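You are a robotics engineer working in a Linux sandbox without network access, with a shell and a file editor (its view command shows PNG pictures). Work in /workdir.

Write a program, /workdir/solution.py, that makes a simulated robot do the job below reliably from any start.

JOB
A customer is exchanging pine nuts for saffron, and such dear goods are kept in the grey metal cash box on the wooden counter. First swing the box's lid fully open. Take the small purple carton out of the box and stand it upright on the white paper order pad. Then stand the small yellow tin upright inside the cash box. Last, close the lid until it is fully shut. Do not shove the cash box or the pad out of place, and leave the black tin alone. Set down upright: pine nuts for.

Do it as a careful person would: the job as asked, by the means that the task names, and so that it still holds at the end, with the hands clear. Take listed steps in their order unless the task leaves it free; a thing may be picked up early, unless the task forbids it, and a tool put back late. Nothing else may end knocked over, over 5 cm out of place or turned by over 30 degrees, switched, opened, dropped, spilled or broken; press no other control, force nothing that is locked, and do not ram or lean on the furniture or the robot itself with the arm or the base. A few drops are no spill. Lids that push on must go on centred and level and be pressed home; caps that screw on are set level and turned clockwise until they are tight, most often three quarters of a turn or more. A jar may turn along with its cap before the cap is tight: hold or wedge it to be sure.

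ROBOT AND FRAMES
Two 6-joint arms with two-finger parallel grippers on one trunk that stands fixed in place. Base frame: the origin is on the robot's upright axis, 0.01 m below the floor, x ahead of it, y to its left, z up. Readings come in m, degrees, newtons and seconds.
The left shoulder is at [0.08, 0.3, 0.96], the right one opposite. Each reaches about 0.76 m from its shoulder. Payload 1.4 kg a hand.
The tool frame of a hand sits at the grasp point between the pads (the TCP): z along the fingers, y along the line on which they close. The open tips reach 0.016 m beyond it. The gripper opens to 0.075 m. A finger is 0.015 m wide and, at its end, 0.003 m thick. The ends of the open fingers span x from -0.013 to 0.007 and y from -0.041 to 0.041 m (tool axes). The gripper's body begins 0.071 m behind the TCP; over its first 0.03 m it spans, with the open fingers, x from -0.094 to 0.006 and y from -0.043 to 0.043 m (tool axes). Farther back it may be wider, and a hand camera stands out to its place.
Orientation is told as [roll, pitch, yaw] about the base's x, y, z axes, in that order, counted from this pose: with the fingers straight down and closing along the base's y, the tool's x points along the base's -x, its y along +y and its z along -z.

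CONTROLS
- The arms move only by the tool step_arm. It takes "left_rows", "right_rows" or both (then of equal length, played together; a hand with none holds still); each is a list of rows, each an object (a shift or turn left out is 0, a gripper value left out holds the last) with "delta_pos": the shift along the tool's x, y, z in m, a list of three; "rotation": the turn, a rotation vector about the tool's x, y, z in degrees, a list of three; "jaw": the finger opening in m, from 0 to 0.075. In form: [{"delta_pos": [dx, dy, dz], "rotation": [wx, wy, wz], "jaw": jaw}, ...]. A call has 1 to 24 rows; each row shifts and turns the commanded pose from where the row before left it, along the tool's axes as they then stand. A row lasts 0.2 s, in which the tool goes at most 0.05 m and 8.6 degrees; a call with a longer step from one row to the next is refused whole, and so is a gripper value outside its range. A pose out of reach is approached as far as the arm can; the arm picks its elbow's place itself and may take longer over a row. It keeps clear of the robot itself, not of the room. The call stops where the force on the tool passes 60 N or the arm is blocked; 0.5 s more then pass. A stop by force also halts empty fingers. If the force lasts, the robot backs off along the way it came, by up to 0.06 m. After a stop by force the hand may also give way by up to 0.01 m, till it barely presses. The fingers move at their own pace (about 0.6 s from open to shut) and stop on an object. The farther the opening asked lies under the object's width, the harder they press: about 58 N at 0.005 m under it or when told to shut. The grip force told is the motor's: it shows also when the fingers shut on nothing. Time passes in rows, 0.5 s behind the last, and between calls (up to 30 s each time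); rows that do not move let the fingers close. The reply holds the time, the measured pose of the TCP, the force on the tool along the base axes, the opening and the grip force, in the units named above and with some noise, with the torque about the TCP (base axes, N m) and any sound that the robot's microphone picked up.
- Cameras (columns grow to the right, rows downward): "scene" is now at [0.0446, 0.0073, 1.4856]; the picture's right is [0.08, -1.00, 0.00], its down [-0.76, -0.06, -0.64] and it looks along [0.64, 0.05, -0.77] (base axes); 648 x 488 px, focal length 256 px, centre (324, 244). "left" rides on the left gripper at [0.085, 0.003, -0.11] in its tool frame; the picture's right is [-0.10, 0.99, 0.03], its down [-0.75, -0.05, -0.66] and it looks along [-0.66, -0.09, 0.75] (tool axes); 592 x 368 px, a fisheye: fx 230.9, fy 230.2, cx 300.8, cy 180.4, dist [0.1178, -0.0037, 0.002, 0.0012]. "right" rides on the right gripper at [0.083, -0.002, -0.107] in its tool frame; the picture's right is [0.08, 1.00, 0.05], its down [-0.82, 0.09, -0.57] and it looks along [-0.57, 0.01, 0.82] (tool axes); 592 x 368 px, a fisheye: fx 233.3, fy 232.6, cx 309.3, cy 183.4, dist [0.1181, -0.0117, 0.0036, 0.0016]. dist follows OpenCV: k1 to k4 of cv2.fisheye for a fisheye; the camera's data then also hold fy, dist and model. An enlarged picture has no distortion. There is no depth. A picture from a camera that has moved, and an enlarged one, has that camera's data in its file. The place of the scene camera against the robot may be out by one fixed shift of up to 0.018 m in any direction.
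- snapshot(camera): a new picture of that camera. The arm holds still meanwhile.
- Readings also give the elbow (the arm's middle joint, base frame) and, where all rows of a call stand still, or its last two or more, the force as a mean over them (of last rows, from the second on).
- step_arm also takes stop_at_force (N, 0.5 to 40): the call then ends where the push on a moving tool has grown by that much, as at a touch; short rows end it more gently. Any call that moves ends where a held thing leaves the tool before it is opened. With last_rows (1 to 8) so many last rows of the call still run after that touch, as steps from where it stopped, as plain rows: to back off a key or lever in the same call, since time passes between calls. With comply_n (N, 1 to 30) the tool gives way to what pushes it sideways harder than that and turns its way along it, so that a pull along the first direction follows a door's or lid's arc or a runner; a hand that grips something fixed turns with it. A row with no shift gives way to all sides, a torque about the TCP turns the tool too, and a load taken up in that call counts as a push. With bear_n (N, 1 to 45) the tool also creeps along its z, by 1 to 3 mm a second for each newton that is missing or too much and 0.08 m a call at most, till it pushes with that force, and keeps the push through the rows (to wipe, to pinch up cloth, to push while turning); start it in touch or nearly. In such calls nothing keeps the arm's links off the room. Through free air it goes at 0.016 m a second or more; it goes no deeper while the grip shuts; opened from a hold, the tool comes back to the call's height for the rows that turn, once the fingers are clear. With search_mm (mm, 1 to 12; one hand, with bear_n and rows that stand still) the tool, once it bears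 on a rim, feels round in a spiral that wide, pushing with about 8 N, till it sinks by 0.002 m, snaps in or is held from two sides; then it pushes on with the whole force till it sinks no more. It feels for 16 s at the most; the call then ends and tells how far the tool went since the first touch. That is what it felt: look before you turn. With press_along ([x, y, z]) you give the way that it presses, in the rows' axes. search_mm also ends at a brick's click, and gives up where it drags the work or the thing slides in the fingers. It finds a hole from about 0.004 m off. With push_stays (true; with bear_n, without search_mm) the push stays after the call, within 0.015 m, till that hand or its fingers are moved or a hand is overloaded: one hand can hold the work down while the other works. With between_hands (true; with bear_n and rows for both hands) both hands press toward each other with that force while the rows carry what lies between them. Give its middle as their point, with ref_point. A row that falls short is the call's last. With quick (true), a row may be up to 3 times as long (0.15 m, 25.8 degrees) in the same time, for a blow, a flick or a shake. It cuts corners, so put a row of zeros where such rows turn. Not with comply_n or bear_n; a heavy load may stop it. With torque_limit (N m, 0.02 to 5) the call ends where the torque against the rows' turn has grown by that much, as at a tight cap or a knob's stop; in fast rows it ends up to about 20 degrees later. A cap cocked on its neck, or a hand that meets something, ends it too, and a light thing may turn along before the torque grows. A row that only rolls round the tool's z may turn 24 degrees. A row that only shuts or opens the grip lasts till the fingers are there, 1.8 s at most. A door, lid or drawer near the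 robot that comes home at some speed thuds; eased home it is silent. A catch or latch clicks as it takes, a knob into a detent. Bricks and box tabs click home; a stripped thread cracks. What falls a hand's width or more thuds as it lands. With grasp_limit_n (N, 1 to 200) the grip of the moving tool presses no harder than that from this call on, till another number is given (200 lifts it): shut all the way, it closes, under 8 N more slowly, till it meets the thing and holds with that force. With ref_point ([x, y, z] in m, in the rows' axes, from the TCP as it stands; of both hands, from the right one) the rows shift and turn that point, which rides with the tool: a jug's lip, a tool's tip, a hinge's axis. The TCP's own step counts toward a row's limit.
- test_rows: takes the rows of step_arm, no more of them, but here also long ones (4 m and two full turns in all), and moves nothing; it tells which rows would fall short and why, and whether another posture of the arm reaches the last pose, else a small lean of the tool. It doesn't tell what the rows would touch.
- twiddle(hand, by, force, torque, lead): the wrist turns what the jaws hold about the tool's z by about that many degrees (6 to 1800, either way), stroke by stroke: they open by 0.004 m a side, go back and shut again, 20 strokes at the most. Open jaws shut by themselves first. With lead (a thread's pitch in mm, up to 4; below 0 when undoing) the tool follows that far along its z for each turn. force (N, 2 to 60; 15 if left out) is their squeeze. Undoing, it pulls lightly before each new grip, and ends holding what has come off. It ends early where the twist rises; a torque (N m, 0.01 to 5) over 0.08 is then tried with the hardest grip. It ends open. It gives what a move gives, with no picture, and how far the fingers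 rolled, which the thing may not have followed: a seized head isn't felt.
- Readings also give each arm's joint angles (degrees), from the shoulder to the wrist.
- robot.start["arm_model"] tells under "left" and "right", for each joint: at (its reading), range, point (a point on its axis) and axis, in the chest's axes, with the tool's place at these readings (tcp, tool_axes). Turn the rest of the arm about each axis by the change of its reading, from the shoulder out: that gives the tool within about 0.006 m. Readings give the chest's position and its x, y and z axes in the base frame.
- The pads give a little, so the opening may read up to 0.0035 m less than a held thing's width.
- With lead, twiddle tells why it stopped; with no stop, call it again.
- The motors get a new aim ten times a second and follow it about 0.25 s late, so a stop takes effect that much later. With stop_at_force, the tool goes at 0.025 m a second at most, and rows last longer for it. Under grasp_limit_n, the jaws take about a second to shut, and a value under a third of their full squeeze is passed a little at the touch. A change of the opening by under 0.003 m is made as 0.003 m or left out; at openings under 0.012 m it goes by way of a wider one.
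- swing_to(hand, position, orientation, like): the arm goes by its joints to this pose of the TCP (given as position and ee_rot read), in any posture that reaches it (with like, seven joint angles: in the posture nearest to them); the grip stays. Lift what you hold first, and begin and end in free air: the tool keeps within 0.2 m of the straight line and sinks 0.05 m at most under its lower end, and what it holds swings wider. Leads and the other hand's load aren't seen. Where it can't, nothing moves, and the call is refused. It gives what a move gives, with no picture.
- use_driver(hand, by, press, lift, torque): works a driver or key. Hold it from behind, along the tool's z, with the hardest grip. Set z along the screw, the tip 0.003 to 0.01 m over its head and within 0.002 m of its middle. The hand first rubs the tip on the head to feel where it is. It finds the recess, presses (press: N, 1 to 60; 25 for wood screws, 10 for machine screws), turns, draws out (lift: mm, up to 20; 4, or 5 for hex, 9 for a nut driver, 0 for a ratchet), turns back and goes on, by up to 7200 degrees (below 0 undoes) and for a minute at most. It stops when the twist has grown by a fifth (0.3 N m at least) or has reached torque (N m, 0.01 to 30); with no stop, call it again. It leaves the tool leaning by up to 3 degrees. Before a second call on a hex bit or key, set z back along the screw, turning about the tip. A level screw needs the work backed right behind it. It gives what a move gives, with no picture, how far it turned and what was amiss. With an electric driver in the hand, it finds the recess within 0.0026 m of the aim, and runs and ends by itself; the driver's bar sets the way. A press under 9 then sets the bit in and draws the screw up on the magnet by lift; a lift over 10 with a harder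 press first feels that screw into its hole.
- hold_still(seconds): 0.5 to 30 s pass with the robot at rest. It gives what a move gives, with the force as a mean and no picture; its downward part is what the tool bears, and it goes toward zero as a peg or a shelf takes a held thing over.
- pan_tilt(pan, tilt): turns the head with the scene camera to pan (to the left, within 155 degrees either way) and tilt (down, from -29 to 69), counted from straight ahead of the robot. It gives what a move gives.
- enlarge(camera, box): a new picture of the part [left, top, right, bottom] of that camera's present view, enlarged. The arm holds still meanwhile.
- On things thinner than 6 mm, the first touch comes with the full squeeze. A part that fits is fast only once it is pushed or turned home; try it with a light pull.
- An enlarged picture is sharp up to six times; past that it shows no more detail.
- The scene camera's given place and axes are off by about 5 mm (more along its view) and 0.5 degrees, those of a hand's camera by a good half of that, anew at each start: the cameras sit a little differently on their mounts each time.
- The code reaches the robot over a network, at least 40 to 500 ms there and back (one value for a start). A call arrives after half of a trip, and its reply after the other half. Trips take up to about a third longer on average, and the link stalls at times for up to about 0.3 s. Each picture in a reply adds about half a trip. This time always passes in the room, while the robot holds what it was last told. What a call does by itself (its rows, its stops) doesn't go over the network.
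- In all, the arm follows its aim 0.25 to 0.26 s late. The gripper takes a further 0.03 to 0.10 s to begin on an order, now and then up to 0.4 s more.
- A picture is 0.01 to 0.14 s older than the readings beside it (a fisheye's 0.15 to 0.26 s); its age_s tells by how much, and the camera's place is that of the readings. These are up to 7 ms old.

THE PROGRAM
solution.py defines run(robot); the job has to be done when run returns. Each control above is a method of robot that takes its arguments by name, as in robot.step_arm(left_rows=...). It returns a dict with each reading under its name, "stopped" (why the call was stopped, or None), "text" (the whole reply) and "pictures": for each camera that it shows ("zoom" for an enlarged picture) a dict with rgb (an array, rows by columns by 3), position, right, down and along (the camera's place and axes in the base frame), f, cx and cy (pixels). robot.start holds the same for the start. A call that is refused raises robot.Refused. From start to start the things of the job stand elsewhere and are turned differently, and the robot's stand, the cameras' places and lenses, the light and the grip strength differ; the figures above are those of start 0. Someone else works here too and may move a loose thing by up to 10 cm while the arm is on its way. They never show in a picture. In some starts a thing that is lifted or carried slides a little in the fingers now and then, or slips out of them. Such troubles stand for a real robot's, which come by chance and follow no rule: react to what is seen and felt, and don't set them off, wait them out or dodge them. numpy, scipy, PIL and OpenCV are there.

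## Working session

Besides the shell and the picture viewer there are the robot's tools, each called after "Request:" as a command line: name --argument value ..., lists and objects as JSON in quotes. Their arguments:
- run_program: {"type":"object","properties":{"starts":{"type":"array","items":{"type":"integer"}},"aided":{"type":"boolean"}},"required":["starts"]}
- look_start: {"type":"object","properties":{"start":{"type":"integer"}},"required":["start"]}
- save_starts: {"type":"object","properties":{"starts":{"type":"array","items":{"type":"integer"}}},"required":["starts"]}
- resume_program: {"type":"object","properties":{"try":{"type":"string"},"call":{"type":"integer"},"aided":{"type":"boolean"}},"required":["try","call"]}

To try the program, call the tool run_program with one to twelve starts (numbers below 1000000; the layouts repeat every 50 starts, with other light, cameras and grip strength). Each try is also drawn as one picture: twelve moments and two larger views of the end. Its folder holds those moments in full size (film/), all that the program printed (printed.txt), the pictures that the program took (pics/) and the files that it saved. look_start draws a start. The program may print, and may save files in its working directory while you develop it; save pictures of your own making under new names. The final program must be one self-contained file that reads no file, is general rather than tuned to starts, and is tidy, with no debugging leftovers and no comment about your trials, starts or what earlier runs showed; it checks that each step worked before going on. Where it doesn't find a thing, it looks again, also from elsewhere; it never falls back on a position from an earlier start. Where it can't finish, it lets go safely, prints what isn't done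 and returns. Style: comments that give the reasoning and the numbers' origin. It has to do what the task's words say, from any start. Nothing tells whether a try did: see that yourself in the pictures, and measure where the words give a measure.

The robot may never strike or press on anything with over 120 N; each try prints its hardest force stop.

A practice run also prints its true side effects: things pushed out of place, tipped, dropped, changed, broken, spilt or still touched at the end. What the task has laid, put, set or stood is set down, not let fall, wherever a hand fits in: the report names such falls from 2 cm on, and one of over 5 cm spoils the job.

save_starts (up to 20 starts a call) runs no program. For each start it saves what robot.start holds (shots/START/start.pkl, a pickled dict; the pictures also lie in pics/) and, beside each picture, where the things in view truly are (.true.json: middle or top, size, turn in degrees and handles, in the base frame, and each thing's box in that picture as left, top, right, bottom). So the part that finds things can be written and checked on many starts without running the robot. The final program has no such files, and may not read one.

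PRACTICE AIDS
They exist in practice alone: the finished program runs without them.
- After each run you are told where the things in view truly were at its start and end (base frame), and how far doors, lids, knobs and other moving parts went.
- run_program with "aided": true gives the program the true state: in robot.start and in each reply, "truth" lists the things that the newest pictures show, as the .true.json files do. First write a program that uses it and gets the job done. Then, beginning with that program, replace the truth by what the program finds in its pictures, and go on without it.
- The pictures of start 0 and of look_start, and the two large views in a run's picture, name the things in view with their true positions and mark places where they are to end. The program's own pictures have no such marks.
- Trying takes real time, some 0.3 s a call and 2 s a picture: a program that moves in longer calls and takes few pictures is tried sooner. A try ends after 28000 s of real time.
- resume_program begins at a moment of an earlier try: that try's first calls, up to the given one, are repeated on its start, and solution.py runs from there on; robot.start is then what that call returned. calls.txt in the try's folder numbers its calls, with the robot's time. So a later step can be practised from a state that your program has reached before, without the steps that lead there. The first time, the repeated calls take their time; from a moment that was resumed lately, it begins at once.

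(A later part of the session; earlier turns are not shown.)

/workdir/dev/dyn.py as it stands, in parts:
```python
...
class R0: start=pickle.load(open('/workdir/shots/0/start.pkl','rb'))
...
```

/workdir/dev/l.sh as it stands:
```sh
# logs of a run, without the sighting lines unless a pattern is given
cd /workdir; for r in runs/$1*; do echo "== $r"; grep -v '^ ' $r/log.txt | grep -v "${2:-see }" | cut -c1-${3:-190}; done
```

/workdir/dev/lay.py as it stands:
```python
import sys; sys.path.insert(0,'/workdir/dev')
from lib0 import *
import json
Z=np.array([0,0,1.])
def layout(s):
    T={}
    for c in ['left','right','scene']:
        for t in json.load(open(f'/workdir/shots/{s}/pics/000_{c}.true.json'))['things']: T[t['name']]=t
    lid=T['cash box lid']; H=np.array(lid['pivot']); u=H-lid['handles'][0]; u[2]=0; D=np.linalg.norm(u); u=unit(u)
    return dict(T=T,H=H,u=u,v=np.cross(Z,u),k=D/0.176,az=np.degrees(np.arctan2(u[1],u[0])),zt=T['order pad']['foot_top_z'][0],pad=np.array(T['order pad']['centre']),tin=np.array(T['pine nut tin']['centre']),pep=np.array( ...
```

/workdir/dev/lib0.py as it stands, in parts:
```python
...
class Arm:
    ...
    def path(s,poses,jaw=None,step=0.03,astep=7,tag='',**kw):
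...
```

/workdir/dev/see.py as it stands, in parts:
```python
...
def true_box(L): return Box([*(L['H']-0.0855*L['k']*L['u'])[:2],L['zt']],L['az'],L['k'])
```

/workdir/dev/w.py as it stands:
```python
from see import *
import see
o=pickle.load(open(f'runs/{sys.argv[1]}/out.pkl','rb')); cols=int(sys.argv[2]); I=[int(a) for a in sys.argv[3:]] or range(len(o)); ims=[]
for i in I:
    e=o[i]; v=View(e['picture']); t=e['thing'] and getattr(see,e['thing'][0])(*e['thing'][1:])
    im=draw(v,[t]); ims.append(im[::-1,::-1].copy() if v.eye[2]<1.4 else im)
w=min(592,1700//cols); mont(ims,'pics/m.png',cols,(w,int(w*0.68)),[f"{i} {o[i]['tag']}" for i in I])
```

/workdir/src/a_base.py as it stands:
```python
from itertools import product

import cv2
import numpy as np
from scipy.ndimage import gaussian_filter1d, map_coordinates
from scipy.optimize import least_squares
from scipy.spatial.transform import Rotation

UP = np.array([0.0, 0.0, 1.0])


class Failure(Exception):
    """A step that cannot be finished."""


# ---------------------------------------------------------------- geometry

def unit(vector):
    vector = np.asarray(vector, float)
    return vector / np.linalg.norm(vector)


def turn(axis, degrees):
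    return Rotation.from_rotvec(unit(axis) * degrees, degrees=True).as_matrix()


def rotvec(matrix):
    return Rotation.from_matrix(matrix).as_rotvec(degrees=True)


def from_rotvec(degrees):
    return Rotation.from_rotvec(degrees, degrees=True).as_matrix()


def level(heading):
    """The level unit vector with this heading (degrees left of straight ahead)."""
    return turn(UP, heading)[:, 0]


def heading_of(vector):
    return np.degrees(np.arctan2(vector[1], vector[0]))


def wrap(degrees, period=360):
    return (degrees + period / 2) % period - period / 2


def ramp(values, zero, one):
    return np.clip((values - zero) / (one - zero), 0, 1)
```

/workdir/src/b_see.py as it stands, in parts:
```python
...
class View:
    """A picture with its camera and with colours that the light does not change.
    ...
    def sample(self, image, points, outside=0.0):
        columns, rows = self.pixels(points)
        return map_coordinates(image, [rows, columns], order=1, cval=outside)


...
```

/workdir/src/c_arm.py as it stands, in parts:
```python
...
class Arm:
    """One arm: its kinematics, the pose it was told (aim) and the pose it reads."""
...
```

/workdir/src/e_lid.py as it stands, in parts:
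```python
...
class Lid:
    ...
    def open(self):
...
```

Request:
run_program --starts '[2,4]' --aided true

```text
start 2: the program ran to its end; ended at 104 s after 84 calls; force stops 0; side effects: none; picture: runs/029_start2/film.png
truly, at the start (base frame, m): cash box lid middle [0.603, 0.167, 0.987], turned to -0.0 degrees (shut 0.0, open 105.0); saffron carton middle [0.584, 0.171, 0.941], turned 78.0 degrees; order pad middle [0.576, -0.146, 0.91], turned 11.0 degrees; pine nut tin middle [0.411, -0.099, 0.936], turned 180.0 degrees; pepper tin middle [0.43, -0.199, 0.936], turned 132.0 degrees; cash box middle [0.605, 0.167, 0.934], turned -102.0 degrees; cash register drawer middle [0.647, -0.448, 0.941], slid to 0.0 (shut 0.0, open 0.24); cash register void key middle [0.648, -0.298, 1.075], slid to -0.0 (shut 0.0, open 0.004); cash register drawer release key middle [0.645, -0.35, 1.075], slid to -0.0 (shut 0.0, open 0.004); cash register total key middle [0.638, -0.454, 1.075], slid to -0.0 (shut 0.0, open 0.004); cash register bag key middle [0.698, -0.301, 1.075], slid to -0.0 (shut 0.0, open 0.004); cash register juice key middle [0.695, -0.353, 1.075], slid to -0.0 (shut 0.0, open 0.004); cash register chestnuts key middle [0.692, -0.405, 1.075], slid to -0.0 (shut 0.0, open 0.004)
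truly, at the end (base frame, m): cash box lid middle [0.561, 0.18, 0.987], turned to -0.0 degrees (shut 0.0, open 105.0); saffron carton middle [0.543, 0.184, 0.941], turned 78.0 degrees; order pad middle [0.576, -0.146, 0.91], turned 11.0 degrees; pine nut tin middle [0.411, -0.099, 0.936], turned 180.0 degrees; cash box top [0.564, 0.179, 0.911], turned -102.0 degrees; pepper tin middle [0.43, -0.199, 0.936], turned 132.0 degrees; cash register total key middle [0.638, -0.454, 1.075], slid to -0.0 (shut 0.0, open 0.004); cash register drawer release key middle [0.645, -0.35, 1.075], slid to -0.0 (shut 0.0, open 0.004); cash register void key middle [0.648, -0.298, 1.075], slid to -0.0 (shut 0.0, open 0.004); cash register drawer middle [0.647, -0.448, 0.941], slid to 0.0 (shut 0.0, open 0.24); cash register parsley key middle [0.688, -0.457, 1.075], slid to -0.0 (shut 0.0, open 0.004); cash register chestnuts key middle [0.692, -0.405, 1.075], slid to -0.0 (shut 0.0, open 0.004); cash register juice key middle [0.695, -0.353, 1.075], slid to -0.0 (shut 0.0, open 0.004); cash box middle [0.564, 0.179, 0.934], turned -102.0 degrees; cash register bag key middle [0.698, -0.301, 1.075], slid to -0.0 (shut 0.0, open 0.004)
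truly, parts that move: cash box lid turns from 0 (shut) to 105 (open) degrees: -0 at the start, -0 to 105 on the way, -0 at the end; cash register drawer slides from 0 (shut) to 240 (open) mm: 0 at the start, 0 to 0 on the way, 0 at the end; cash register void key slides from 0 (shut) to 4 (open) mm: -0 at the start, -0 to -0 on the way, -0 at the end; cash register drawer release key slides from 0 (shut) to 4 (open) mm: -0 at the start, -0 to -0 on the way, -0 at the end; cash register total key slides from 0 (shut) to 4 (open) mm: -0 at the start, -0 to -0 on the way, -0 at the end; cash register bag key slides from 0 (shut) to 4 (open) mm: -0 at the start, -0 to -0 on the way, -0 at the end; cash register juice key slides from 0 (shut) to 4 (open) mm: -0 at the start, -0 to -0 on the way, -0 at the end; cash register chestnuts key slides from 0 (shut) to 4 (open) mm: -0 at the start, -0 to -0 on the way, -0 at the end

start 4: the program ran to its end; ended at 116 s after 77 calls; force stops 0; side effects: none; picture: runs/029_start4/film.png
truly, at the start (base frame, m): cash box lid middle [0.654, 0.168, 0.99], turned to -0.0 degrees (shut 0.0, open 105.0); saffron carton middle [0.635, 0.168, 0.944], turned 90.0 degrees; order pad middle [0.662, -0.06, 0.914], turned -57.0 degrees; pine nut tin middle [0.493, -0.117, 0.939], turned 6.0 degrees; pepper tin middle [0.489, -0.195, 0.939], turned 89.0 degrees; cash box middle [0.656, 0.168, 0.938], turned -90.0 degrees; cash register drawer middle [0.721, -0.411, 0.944], slid to 0.0 (shut 0.0, open 0.24)
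truly, at the end (base frame, m): cash box lid middle [0.801, 0.167, 1.051], turned to 105.0 degrees (shut 0.0, open 105.0); saffron carton middle [0.611, 0.208, 0.944], turned 90.0 degrees; order pad middle [0.662, -0.06, 0.914], turned -57.0 degrees; pine nut tin middle [0.493, -0.117, 0.939], turned 6.0 degrees; cash box top [0.664, 0.169, 0.914], turned -91.0 degrees; pepper tin middle [0.489, -0.195, 0.939], turned 89.0 degrees; cash register total key middle [0.712, -0.417, 1.078], slid to -0.0 (shut 0.0, open 0.004)
truly, parts that move: cash box lid turns from 0 (shut) to 105 (open) degrees: -0 at the start, -0 to 105 on the way, 105 at the end; cash register drawer slides from 0 (shut) to 240 (open) mm: 0 at the start, 0 to 0 on the way, 0 at the end; cash register drawer release key slides from 0 (shut) to 4 (open) mm: -0 at the start, -0 to -0 on the way, -0 at the end; cash register void key slides from 0 (shut) to 4 (open) mm: -0 at the start, -0 to -0 on the way, -0 at the end; cash register total key slides from 0 (shut) to 4 (open) mm: -0 at the start, -0 to -0 on the way, -0 at the end; cash register bag key slides from 0 (shut) to 4 (open) mm: -0 at the start, -0 to -0 on the way, -0 at the end; cash register granita key slides from 0 (shut) to 4 (open) mm: -0 at the start, -0 to -0 on the way, -0 at the end
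```

```bash
cd /workdir && sh dev/l.sh 029 | sed 's/ carton \[.*//'
```

```text
== runs/029_start2
#7 lid plan -5 0 80 || lid -0.0 box 0,0 y0 t0
#8 lock above [ 3.3 -1.7  0. ] 0.9978 || lid -0.0 box 0,0 y0 t0
#12 lock shift [ -3.2 -14.7  10. ] 0.8379 || lid -0.0 box 0,0 y0 t0
#44 touched 1.4 [15.2 -3.1  3.5] || lid -0.0 box 1,-1 y0 t0
#47 lock shift [ 1.1  4.9 -5. ] 0.6548 || lid -0.0 box 1,-1 y0 t0
#47 touch height -0.01355 || lid -0.0 box 1,-1 y0 t0
#50 FLICK 0.13 -0.03065 0.05825 [ -3.4  -0.7 -15.4] || lid 18.2 box 0,0 y0 t0
#51 arc 30 [ -5.9  -0.2 -23.1] || lid 27.6 box 0,0 y0 t0
#52 arc 45 [ -4.4   0.1 -11.2] || lid 43.5 box 0,0 y0 t0
#53 arc 60 [-5.  -0.5 -1.9] || lid 58.7 box 0,0 y0 t0
#54 arc 70 [-5.2  0.4  2.3] || lid 68.9 box 0,0 y0 t0
#55 arc 76 [-4.2  0.5  2.8] || lid 75.1 box 0,0 y0 t0
#56 arc 82 [-4.3  1.8  3.5] || lid 95.2 box 0,0 y0 t0
#57 arc 88 [-4.3  3.5  4.8] || lid 105.0 box 0,0 y0 t0
#58 arc 94 [-4.4  2.1  5.7] || lid 105.0 box 0,0 y0 t0
#59 arc 100 [-3.5  2.7  5.4] || lid 105.0 box 0,0 y0 t0
#62 lock above [ 3.3 -1.7  0. ] 0.9982 || lid 105.0 box 0,0 y0 t0
#62 pushed [0. 0. 0.] || lid 105.0 box 0,0 y0 t0
#65 there [-2.6  1.4  8.2] || lid 105.0 box 0,0 y0 t0
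#66 pinched 0.0152 [-1.74   1.483 -1.728] || lid 105.0 box 0,0 y0 t0
#69 pull 90 [3.5 2.1 0.8] 0.0141 || lid 91.9 box 0,0 y0 t0
#70 pull 75 [2.6 2.  2.8] 0.0125 || lid 76.9 box 0,0 y0 t0
#71 pull 60 [2.1 2.3 5.4] 0.0125 || lid 62.1 box 0,0 y0 t0
#73 opened || lid 52.7 box 0,0 y0 t0
#76 lower 45 [  3.3  -1.3 -16.7]  || lid 39.3 box 0,0 y0 t0
#77 lower 30 [  3.   -0.9 -30.3]  || lid 24.2 box -2,0 y0 t0
#78 lower 15 [ -0.3  -0.7 -23.1]  || lid 14.5 box -6,1 y1 t0
#79 lower 3 [ -5.2   0.3 -13. ]  || lid 6.5 box -6,1 y1 t0
#82 out  || lid 1.3 box -32,9 y0 t0
#83 !! None ['heard: click'] || lid -0.0 box -41,12 y0 t0
#84 end || lid -0.0 box -41,12 y0 t0
== runs/029_start4
#7 lid plan 5 0.05 100 || lid -0.0 box 0,0 y0 t0
#8 lock above [ 6.7 -1.7  0. ] 1 || lid -0.0 box 0,0 y0 t0
#12 lock shift [-0.  -3.3 15. ] 0.8288 || lid -0.0 box 0,0 y0 t0
#36 touched 3.6 [-2.  -1.4  0.4] || lid -0.0 box 3,-1 y0 t0
#39 lock shift [-0.  -6.7  3.3] 0.6826 || lid -0.0 box 3,-1 y0 t0
#39 touch height -0.02497 || lid -0.0 box 3,-1 y0 t0
#43 FLICK 0.13 -0.03657 0.04753 [ -3.1   1.8 -29.1] || lid 15.3 box 3,0 y0 t0
#44 arc 30 [ -4.8   0.7 -29. ] || lid 26.9 box 4,-1 y1 t0
#45 arc 45 [ -4.1   0.2 -13. ] || lid 43.7 box 4,-1 y1 t0
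#46 arc 60 [-4.8 -2.6 -2.6] || lid 58.9 box 4,-1 y1 t0
#47 arc 70 [-4.7 -1.9  1.8] || lid 69.2 box 4,-1 y1 t0
#48 arc 76 [-4.5 -1.3  3.2] || lid 75.5 box 4,-1 y1 t0
#49 arc 82 [-4.5 -0.4  4.7] || lid 98.6 box 4,-1 y1 t0
#50 arc 88 [-4.5  0.4  4.5] || lid 105.0 box 4,-1 y1 t0
#51 arc 94 [-4.5  0.7  5.1] || lid 105.0 box 4,-1 y1 t0
#52 arc 100 [-4.6 -0.3  5.9] || lid 105.0 box 4,-1 y1 t0
#55 lock above [10.  -3.3  0. ] 1 || lid 105.0 box 4,-1 y1 t0
#55 pushed [ 3.3 -1.7  0. ] || lid 105.0 box 4,-1 y1 t0
#58 there [-2.5 -1.7  2.8] || lid 105.0 box 5,-1 y1 t2
#59 pinched 0.0159 [  0.2  -2.8 -12.3] || lid 105.0 box 8,1 y-1 t0
#62 !! stopped in row 6 (left hand): the held thing left the tool; the commanded pose is now the measured one [] || lid 105.0 box 8,1 y-1 t0
#62 pull 90 [0. 0. 0.] 0 || lid 105.0 box 8,1 y-1 t0
#63 pull 75 [ 4.   2.1 -6. ] 0 || lid 105.0 box 8,1 y-1 t0
#64 pull 60 [ 2.8  0.5 -5.6] 0 || lid 105.0 box 8,1 y-1 t0
#66 opened || lid 105.0 box 8,1 y-1 t0
#69 lower 45 [ 3.   0.5 -0.2]  || lid 105.0 box 8,1 y-1 t0
#70 lower 30 [3.3 0.3 0.3]  || lid 105.0 box 8,1 y-1 t0
#71 lower 15 [2.  1.  1.2]  || lid 105.0 box 8,1 y-1 t0
#72 lower 3 [-0.4  1.2  6.6]  || lid 105.0 box 8,1 y-1 t0
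#75 out  || lid 105.0 box 8,1 y-1 t0
#77 end || lid 105.0 box 8,1 y-1 t0
```

```bash
cd /workdir && python dev/w.py 029_start2 3 5 6 7 && cp pics/m.png pics/a.png && python dev/w.py 029_start4 3 5 && python -c "
import cv2,numpy as np
a=cv2.imread('pics/a.png'); a[:,566:1132]=cv2.imread('pics/m.png')[:,:566]
cv2.imwrite('pics/m.png',a)"
```

```text
(no output)
```

View /workdir/pics/m.png

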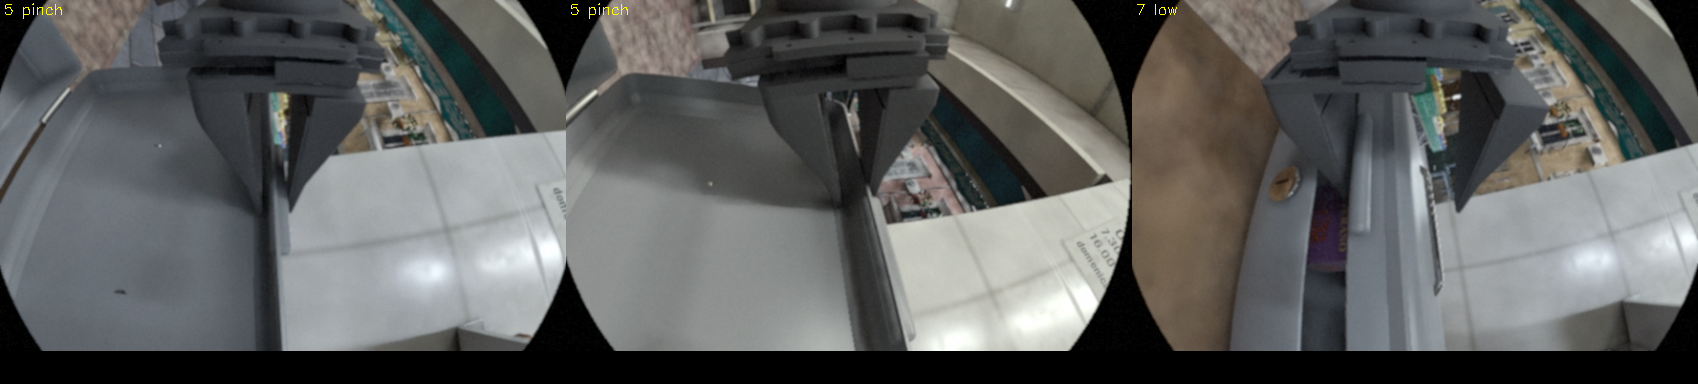

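```bash
cd /workdir && cat > dev/t16.py <<'E'
from dyn import *
import glob
for r in sorted(glob.glob('runs/02[59]_*')):
    s=int(r.split('start')[1]); st=pickle.load(open(f'shots/{s}/start.pkl','rb')); R0.start=st; arm=Arm(R0,'left'); v0=View(st['pictures']['left'])
    Rc=arm.axes.T@v0.axes; pc=arm.axes.T@(v0.eye-arm.position); line=r[5:]
    for e in [e for e in pickle.load(open(r+'/out.pkl','rb')) if e['tag']=='lock'][:7]:
        v=View(e['picture']); ax=v.axes@Rc.T; p=v.eye-ax@pc
        ys=np.arange(0.027,0.048,0.00025); ed=[];c=[]
        for sg in(-1,1):
            g=p+np.array([[(-0.013,sg*y,z) for z in np.linspace(0,0.008,8)] for y in ys])@ax.T
            f=-gaussian_filter1d(v.sample(v.light,g).mean(1),3,order=1,mode='nearest'); ed.append(sg*ys[f.argmax()]); c.append(f.max())
        line+=f' | {np.mean(ed)*1000:4.1f} {np.ptp(ed)*1000:.0f} {min(c):.3f}'
    print(line)
E
python dev/t16.py; python - <<'E'
import sys; sys.path.insert(0,'/workdir/dev')
from see import *
for s in range(50):
    L=layout(s); b=true_box(L); f=lambda p:np.round(((p-b.foot)@turn(UP,b.heading))[:2],2)
    if f(L['tin'])[1]>-0.16: print(s,b.foot[:2],round(b.heading),'tin',f(L['tin']),'pep',f(L['pep']),'pad',f(L['pad']))
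E
```

```text
025_start0 |  1.1 72 0.014 | -1.0 70 0.027 | -0.9 70 0.030 | -1.5 68 0.011 | -0.9 69 0.014 | -0.5 70 0.012 | -1.4 69 0.015
025_start2 |  0.3 57 0.008 | -3.0 72 0.013 | -2.3 74 0.014 | -3.1 64 0.013 | -2.0 74 0.027 | -0.5 70 0.009 | -1.9 74 0.026
025_start3 |  2.5 76 0.047 | -1.5 67 0.018 |  0.6 72 0.011 |  0.5 70 0.012 |  0.6 72 0.011 | -1.0 68 0.012 |  0.1 71 0.013
025_start5 |  2.6 82 0.057 |  2.5 82 0.051 | -4.6 67 0.070 | -3.9 69 0.070 |  2.6 82 0.048 | -4.1 68 0.079 | -4.0 68 0.084
025_start7 |  0.1 74 0.035 | -0.4 73 0.019 | -0.9 73 0.016 | -2.0 68 0.053 | -0.1 74 0.012 | -1.3 72 0.015 | -1.4 71 0.014
025_start8 |  1.5 69 0.017 |  5.4 75 0.015 |  1.1 69 0.024 | -2.8 69 0.017 |  1.0 70 0.027 | -2.5 70 0.022 |  1.0 70 0.024
029_start2 | -5.0 68 0.006 | -4.6 69 0.008
029_start4 | -2.1 76 0.026 |  8.5 73 0.012
19 [0.57 0.12] 14 tin [-0.16 -0.03] pep [-0.24 -0.32] pad [-0.08 -0.26]
21 [0.6 0.1] 1 tin [-0.14 -0.08] pep [-0.14 -0.39] pad [ 0.05 -0.23]
22 [0.57 0.09] 11 tin [-0.16 -0.14] pep [-0.18 -0.38] pad [ 0.02 -0.35]
23 [ 0.56 -0.03] -4 tin [-0.15 -0.13] pep [-0.14 -0.39] pad [ 0.05 -0.23]
27 [ 0.51 -0.08] 4 tin [-0.15 -0.08] pep [-0.2  -0.37] pad [ 0.04 -0.28]
28 [0.56 0.04] 6 tin [-0.14 -0.12] pep [-0.19 -0.36] pad [-0.01 -0.26]
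29 [0.67 0.1 ] 8 tin [-0.16 -0.06] pep [-0.23 -0.35] pad [-0.01 -0.31]
33 [0.56 0.04] 21 tin [-0.21 -0.09] pep [-0.29 -0.31] pad [-0.1  -0.21]
38 [0.53 0.  ] 15 tin [-0.17 -0.1 ] pep [-0.24 -0.32] pad [-0.05 -0.26]
44 [0.65 0.17] -6 tin [-0.14 -0.11] pep [-0.09 -0.41] pad [ 0.06 -0.24]
47 [0.59 0.12] -23 tin [-0.14 -0.11] pep [-0.02 -0.41] pad [ 0.04 -0.21]
```

```bash
cd /workdir; wc -l src/*.py; cat src/a_base.py src/b_see.py
```

```text
   51 src/a_base.py
  278 src/b_see.py
  167 src/c_arm.py
   43 src/d_head.py
  170 src/e_lid.py
   18 src/g_job.py
  727 total
from itertools import product

import cv2
import numpy as np
from scipy.ndimage import gaussian_filter1d, map_coordinates
from scipy.optimize import least_squares
from scipy.spatial.transform import Rotation

UP = np.array([0.0, 0.0, 1.0])


class Failure(Exception):
    """A step that cannot be finished."""


# ---------------------------------------------------------------- geometry

def unit(vector):
    vector = np.asarray(vector, float)
    return vector / np.linalg.norm(vector)


def turn(axis, degrees):
    return Rotation.from_rotvec(unit(axis) * degrees, degrees=True).as_matrix()


def rotvec(matrix):
    return Rotation.from_matrix(matrix).as_rotvec(degrees=True)


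def from_rotvec(degrees):
    return Rotation.from_rotvec(degrees, degrees=True).as_matrix()


def level(heading):
    """The level unit vector with this heading (degrees left of straight ahead)."""
    return turn(UP, heading)[:, 0]


def heading_of(vector):
    return np.degrees(np.arctan2(vector[1], vector[0]))


def wrap(degrees, period=360):
    return (degrees + period / 2) % period - period / 2


def ramp(values, zero, one):
    return np.clip((values - zero) / (one - zero), 0, 1)


# ---------------------------------------------------------------- pictures

def densest(samples, start, width):
    """The densest spot of a cloud of samples near start (mean shift)."""
    spot = np.array(start, float)
    for factor in (3, 2, 2, 1, 1, 1, 1):
        weight = np.exp(-0.5 * (((samples - spot) / (factor * width)) ** 2).sum(1)) + 1e-30
        spot = weight @ samples / weight.sum()
    return spot


class View:
    """A picture with its camera and with colours that the light does not change.

    red = ln(R/G) and yellow = ln(G/B) are counted from the picture's commonest
    tint, which is the grey of wall, box and robot. On that scale the wood lies
    near (0.24, 0.30), the tin's label near (0.16, 0.6) and the carton near
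    (0.43, -0.4).
    """

    def __init__(self, picture, whole=None):
        self.picture = picture
        self.eye = np.array(picture["position"], float)
        self.axes = np.column_stack([picture[name] for name in ("right", "down", "along")])
        # The offset of 6 grey levels keeps the grain of dark parts from looking coloured.
        log = np.log(cv2.GaussianBlur(picture["rgb"].astype(np.float32), (0, 0), 0.7) + 6)
        tint = log[..., :2] - log[..., 1:]
        self.grey = whole.grey if whole else densest(tint[::3, ::3][log[::3, ::3, 1] > 3], (0, 0), 0.04)
        self.red, self.yellow = np.moveaxis(tint - self.grey, 2, 0)
        self.wood = ramp(np.minimum(self.red / 0.24, self.yellow / 0.30), 0.15, 0.75)
        self.light = log.mean(2)
        wooden = self.light[self.wood > 0.9]
        self.light -= np.percentile(wooden if wooden.size else self.light, 60)

    def pixels(self, points):
        camera = self.picture
        x, y, z = np.moveaxis((points - self.eye) @ self.axes, -1, 0)
        if camera.get("model") == "fisheye":
            radius = np.hypot(x, y) + 1e-12
            angle = np.arctan2(radius, z)
            scale = angle * np.polyval([*camera["dist"][::-1], 1], angle ** 2) / radius
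        else:
            scale = 1 / np.maximum(z, 1e-3)
        return camera["cx"] + camera["f"] * x * scale, camera["cy"] + camera.get("fy", camera["f"]) * y * scale

    def sample(self, image, points, outside=0.0):
        columns, rows = self.pixels(points)
        return map_coordinates(image, [rows, columns], order=1, cval=outside)


class Screen:
    """The plane through a point that faces an eye; outlines are compared on it, in metres."""

    def __init__(self, eye, point):
        self.eye, self.point = eye, point
        self.distance = np.linalg.norm(point - eye)
        self.normal = unit(point - eye)
        across = unit(np.cross(self.normal, UP))
        self.axes = np.array([across, np.cross(across, self.normal)])

    def flat(self, points):
        rays = points - self.eye
        return rays @ self.axes.T * (self.distance / (rays @ self.normal))[..., None]

    def solid(self, flat):
        return self.point + flat @ self.axes

    def hull(self, points):
        flat = self.flat(points)
        return flat[cv2.convexHull(flat.astype(np.float32), returnPoints=False)[:, 0]]


def along_outline(polygon, count):
    """Evenly spaced points on a counter-clockwise polygon, and the outward normals there."""
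    sides = np.roll(polygon, -1, 0) - polygon
    lengths = np.linalg.norm(sides, axis=1) + 1e-12
    ends = np.cumsum(lengths)
    at = (np.arange(count) + 0.5) / count * ends[-1]
    side = np.searchsorted(ends, at)
    forward = sides[side] / lengths[side, None]
    points = polygon[side] + forward * (at - ends[side] + lengths[side])[:, None]
    return points, forward[:, ::-1] * [1, -1]


def beyond_outline(polygon, points):
    """Signed distance of points from a counter-clockwise polygon (outside is positive)."""
    sides = np.roll(polygon, -1, 0) - polygon
    offsets = points[:, None] - polygon
    share = np.clip((offsets * sides).sum(2) / ((sides ** 2).sum(1) + 1e-18), 0, 1)
    gaps = np.linalg.norm(offsets - share[..., None] * sides, axis=2)
    outward = np.sign(offsets[..., 0] * sides[:, 1] - offsets[..., 1] * sides[:, 0])
    return (gaps * outward)[np.arange(len(points)), gaps.argmin(1)]


def rounded_rectangle(half_x, half_y, radius, height):
    angles = np.radians([corner + step for corner in (0, 90, 180, 270) for step in (1, 30, 60, 89)])
    cos, sin = np.cos(angles), np.sin(angles)
    return np.column_stack([np.sign(cos) * (half_x - radius) + radius * cos,
                            np.sign(sin) * (half_y - radius) + radius * sin,
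                            np.full(len(angles), height)])


# ---------------------------------------------------------------- things

class Thing:
    """An upright thing: the middle of its foot, its heading and its size against the usual one.

    A kind of thing gives its shape and its colour. The usual sizes only start
    the fit; place, heading and size all come from the pictures.
    """

    headings = (0,)
    least_score = 0.4

    def __init__(self, foot, heading=0.0, scale=1.0):
        self.foot, self.heading, self.scale = np.array(foot, float), heading, scale

    def moved(self, shift):
        return type(self)(self.foot + shift, self.heading, self.scale)

    def at(self, local):
        """A point of the usual-size shape in the base frame."""
        return self.foot + self.scale * np.asarray(local) @ turn(UP, self.heading).T

    @property
    def height(self):
        return self.size[2] * self.scale

    @property
    def middle(self):
        return self.foot + UP * self.height / 2

    def corners(self):
        x, y, z = self.size
        return self.at([(i * x / 2, j * y / 2, k * z) for i in (-1, 1) for j in (-1, 1) for k in (0, 1)])

    def outline(self, screen):
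        return screen.hull(self.corners())

    def best_shift(self, view, image, directions, reach):
        """Slide the outline along two directions to where it is fullest of the thing's colour."""
        screen = Screen(view.eye, self.middle)
        rim, normals = along_outline(self.outline(screen), 36)
        step = min(self.size[:2]) / 12
        centre = rim.mean(0)
        inside = screen.solid(np.vstack([rim - step * normals, (rim[::2] + centre) / 2]))
        outside = screen.solid(rim + 1.5 * step * normals)
        steps = np.arange(-(reach // step), reach // step + 1) * step
        shifts = np.stack(np.meshgrid(steps, steps), -1).reshape(-1, 2) @ directions
        scores = (view.sample(image, inside + shifts[:, None]).mean(1)
                  - view.sample(image, outside + shifts[:, None]).mean(1))
        return scores.max(), self.moved(shifts[scores.argmax()])

    def edges(self, view, image, reach):
        """Points in space on the rays where the thing's colour ends, near its outline."""
        screen = Screen(view.eye, self.middle)
        rim, normals = along_outline(self.outline(screen), 120)
        offsets = np.linspace(-1.5, 1.5, 61) * reach
        lines = rim[:, None] + offsets[:, None] * normals[:, None]
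        profiles = view.sample(image, screen.solid(lines), outside=np.nan)
        seen = ~np.isnan(profiles).any(1)
        profiles = gaussian_filter1d(np.nan_to_num(profiles), 0.7, axis=0, mode="wrap")
        fall = -gaussian_filter1d(profiles, 2.5, axis=1, order=1, mode="nearest")
        best = (fall * np.exp(-0.5 * (offsets / (1.5 * reach)) ** 2)).argmax(1)
        before = np.arange(len(offsets)) < best[:, None]
        drop = (profiles * before).max(1) - np.where(before, 1, profiles).min(1)
        return screen.solid(lines[np.arange(len(rim)), best][seen & (drop > 0.45)])

    def fitted(self, view, image, freedom):
        """Fit the outline to the colour's edges.

        freedom is how far x, y, z, heading and scale may plausibly be off.
        Returns the fitted thing and the share of its outline that was seen.
        """
        start, freedom = np.array([*self.foot, self.heading, self.scale]), np.array(freedom)
        screen = Screen(view.eye, self.middle)
        noise = max(0.0006, 0.5 * screen.distance / view.picture["f"])

        def varied(change):
            values = start + change * freedom
            return type(self)(values[:3], *values[3:])

        def misfit(change):
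            gaps = beyond_outline(varied(change).outline(screen), edges) / noise
            # Stray edges count little (Cauchy), and neighbouring points err together (0.3).
            return np.r_[0.3 * np.sign(gaps) * np.sqrt(np.log1p((gaps / slack) ** 2)) * slack, change]

        change = np.zeros(5)
        for part in (1, 0.7, 0.4, 0.3):
            reach = max(part * min(self.size[:2]) / 6, 2.5 * noise)
            slack = max(1, reach / noise / 4)
            edges = screen.flat(varied(change).edges(view, image, reach))
            if len(edges) < 15:
                return self, 0.0
            change = least_squares(misfit, change, diff_step=1e-3, max_nfev=15).x
        gaps = beyond_outline(varied(change).outline(screen), edges)
        return varied(change), (abs(gaps) < 3 * noise).sum() / 120


class Box(Thing):
    """The shut cash box. Its own x runs from the lock to the hinge, its y to the left."""

    name = "cash box"
    size = (0.168, 0.250, 0.087)
    headings = range(-45, 46, 5)

    def corners(self):
        x, y, z = self.size
        return self.at(np.vstack([rounded_rectangle(x / 2, y / 2, 0.008, 0.012),
                                  rounded_rectangle(x / 2, y / 2, 0.008, z - 0.010),
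                                  rounded_rectangle(x / 2 - 0.010, y / 2 - 0.010, 0.008, z)]))

    @staticmethod
    def colour(view):
        return (1 - view.wood) * ramp(view.light, -0.55, -0.25)


class Pad(Thing):
    name = "order pad"
    size = (0.090, 0.127, 0.008)
    headings = range(-90, 90, 10)

    @staticmethod
    def colour(view):
        """White paper, or the red strip that binds it."""
        return np.maximum(ramp(view.light, 0.15, 0.65) * (1 - view.wood), ramp(view.red - view.yellow, 0.2, 0.5))


class Carton(Thing):
    name = "purple carton"
    size = (0.035, 0.066, 0.060)
    headings = range(-90, 90, 15)

    @staticmethod
    def colour(view):
        return ramp(np.minimum(view.red, -view.yellow), 0.05, 0.25) * ramp(view.red, 0.95, 0.75)


class Tin(Thing):
    name = "yellow tin"
    size = (0.046, 0.046, 0.0595)

    @staticmethod
    def colour(view):
        return ramp(view.yellow - 1.25 * np.maximum(view.red, 0.1), 0.1, 0.35)

    def outline(self, screen):
        """The near side of the label; the metal top and rims have no colour of their own."""
        radius, towards = self.size[0] * self.scale / 2, screen.eye - self.foot
        spread = np.arccos(min(radius / np.hypot(*towards[:2]), 0.9))
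        angles = np.arctan2(towards[1], towards[0]) + np.linspace(-spread, spread, 15)
        arc = self.foot + radius * np.column_stack([np.cos(angles), np.sin(angles), 0 * angles])
        return screen.flat(np.vstack([arc + 0.07 * self.height * UP, arc[::-1] + 0.93 * self.height * UP]))


class Lock(Thing):
    """The brass disc in the middle of the box's front wall, just under the lid's lip."""

    size = (0.020, 0.020, 0.020)

    @staticmethod
    def colour(view):
        return ramp(view.red + view.yellow, 0.12, 0.4)

    def corners(self):
        radius = self.size[2] / 2
        return self.at(rounded_rectangle(radius, radius, radius, 0)[:, ::-1] + [0, 0, radius])


def search(view, kind, spots, reach):
    """The best match for a kind of thing that stands within reach of one of the spots, or None."""
    image = kind.colour(view)
    score, thing = max((kind(spot, heading).best_shift(view, image, np.eye(3)[:2], reach)
                        for spot in spots for heading in kind.headings), key=lambda match: match[0])
    search.score = score
    return thing if score > kind.least_score else None
```

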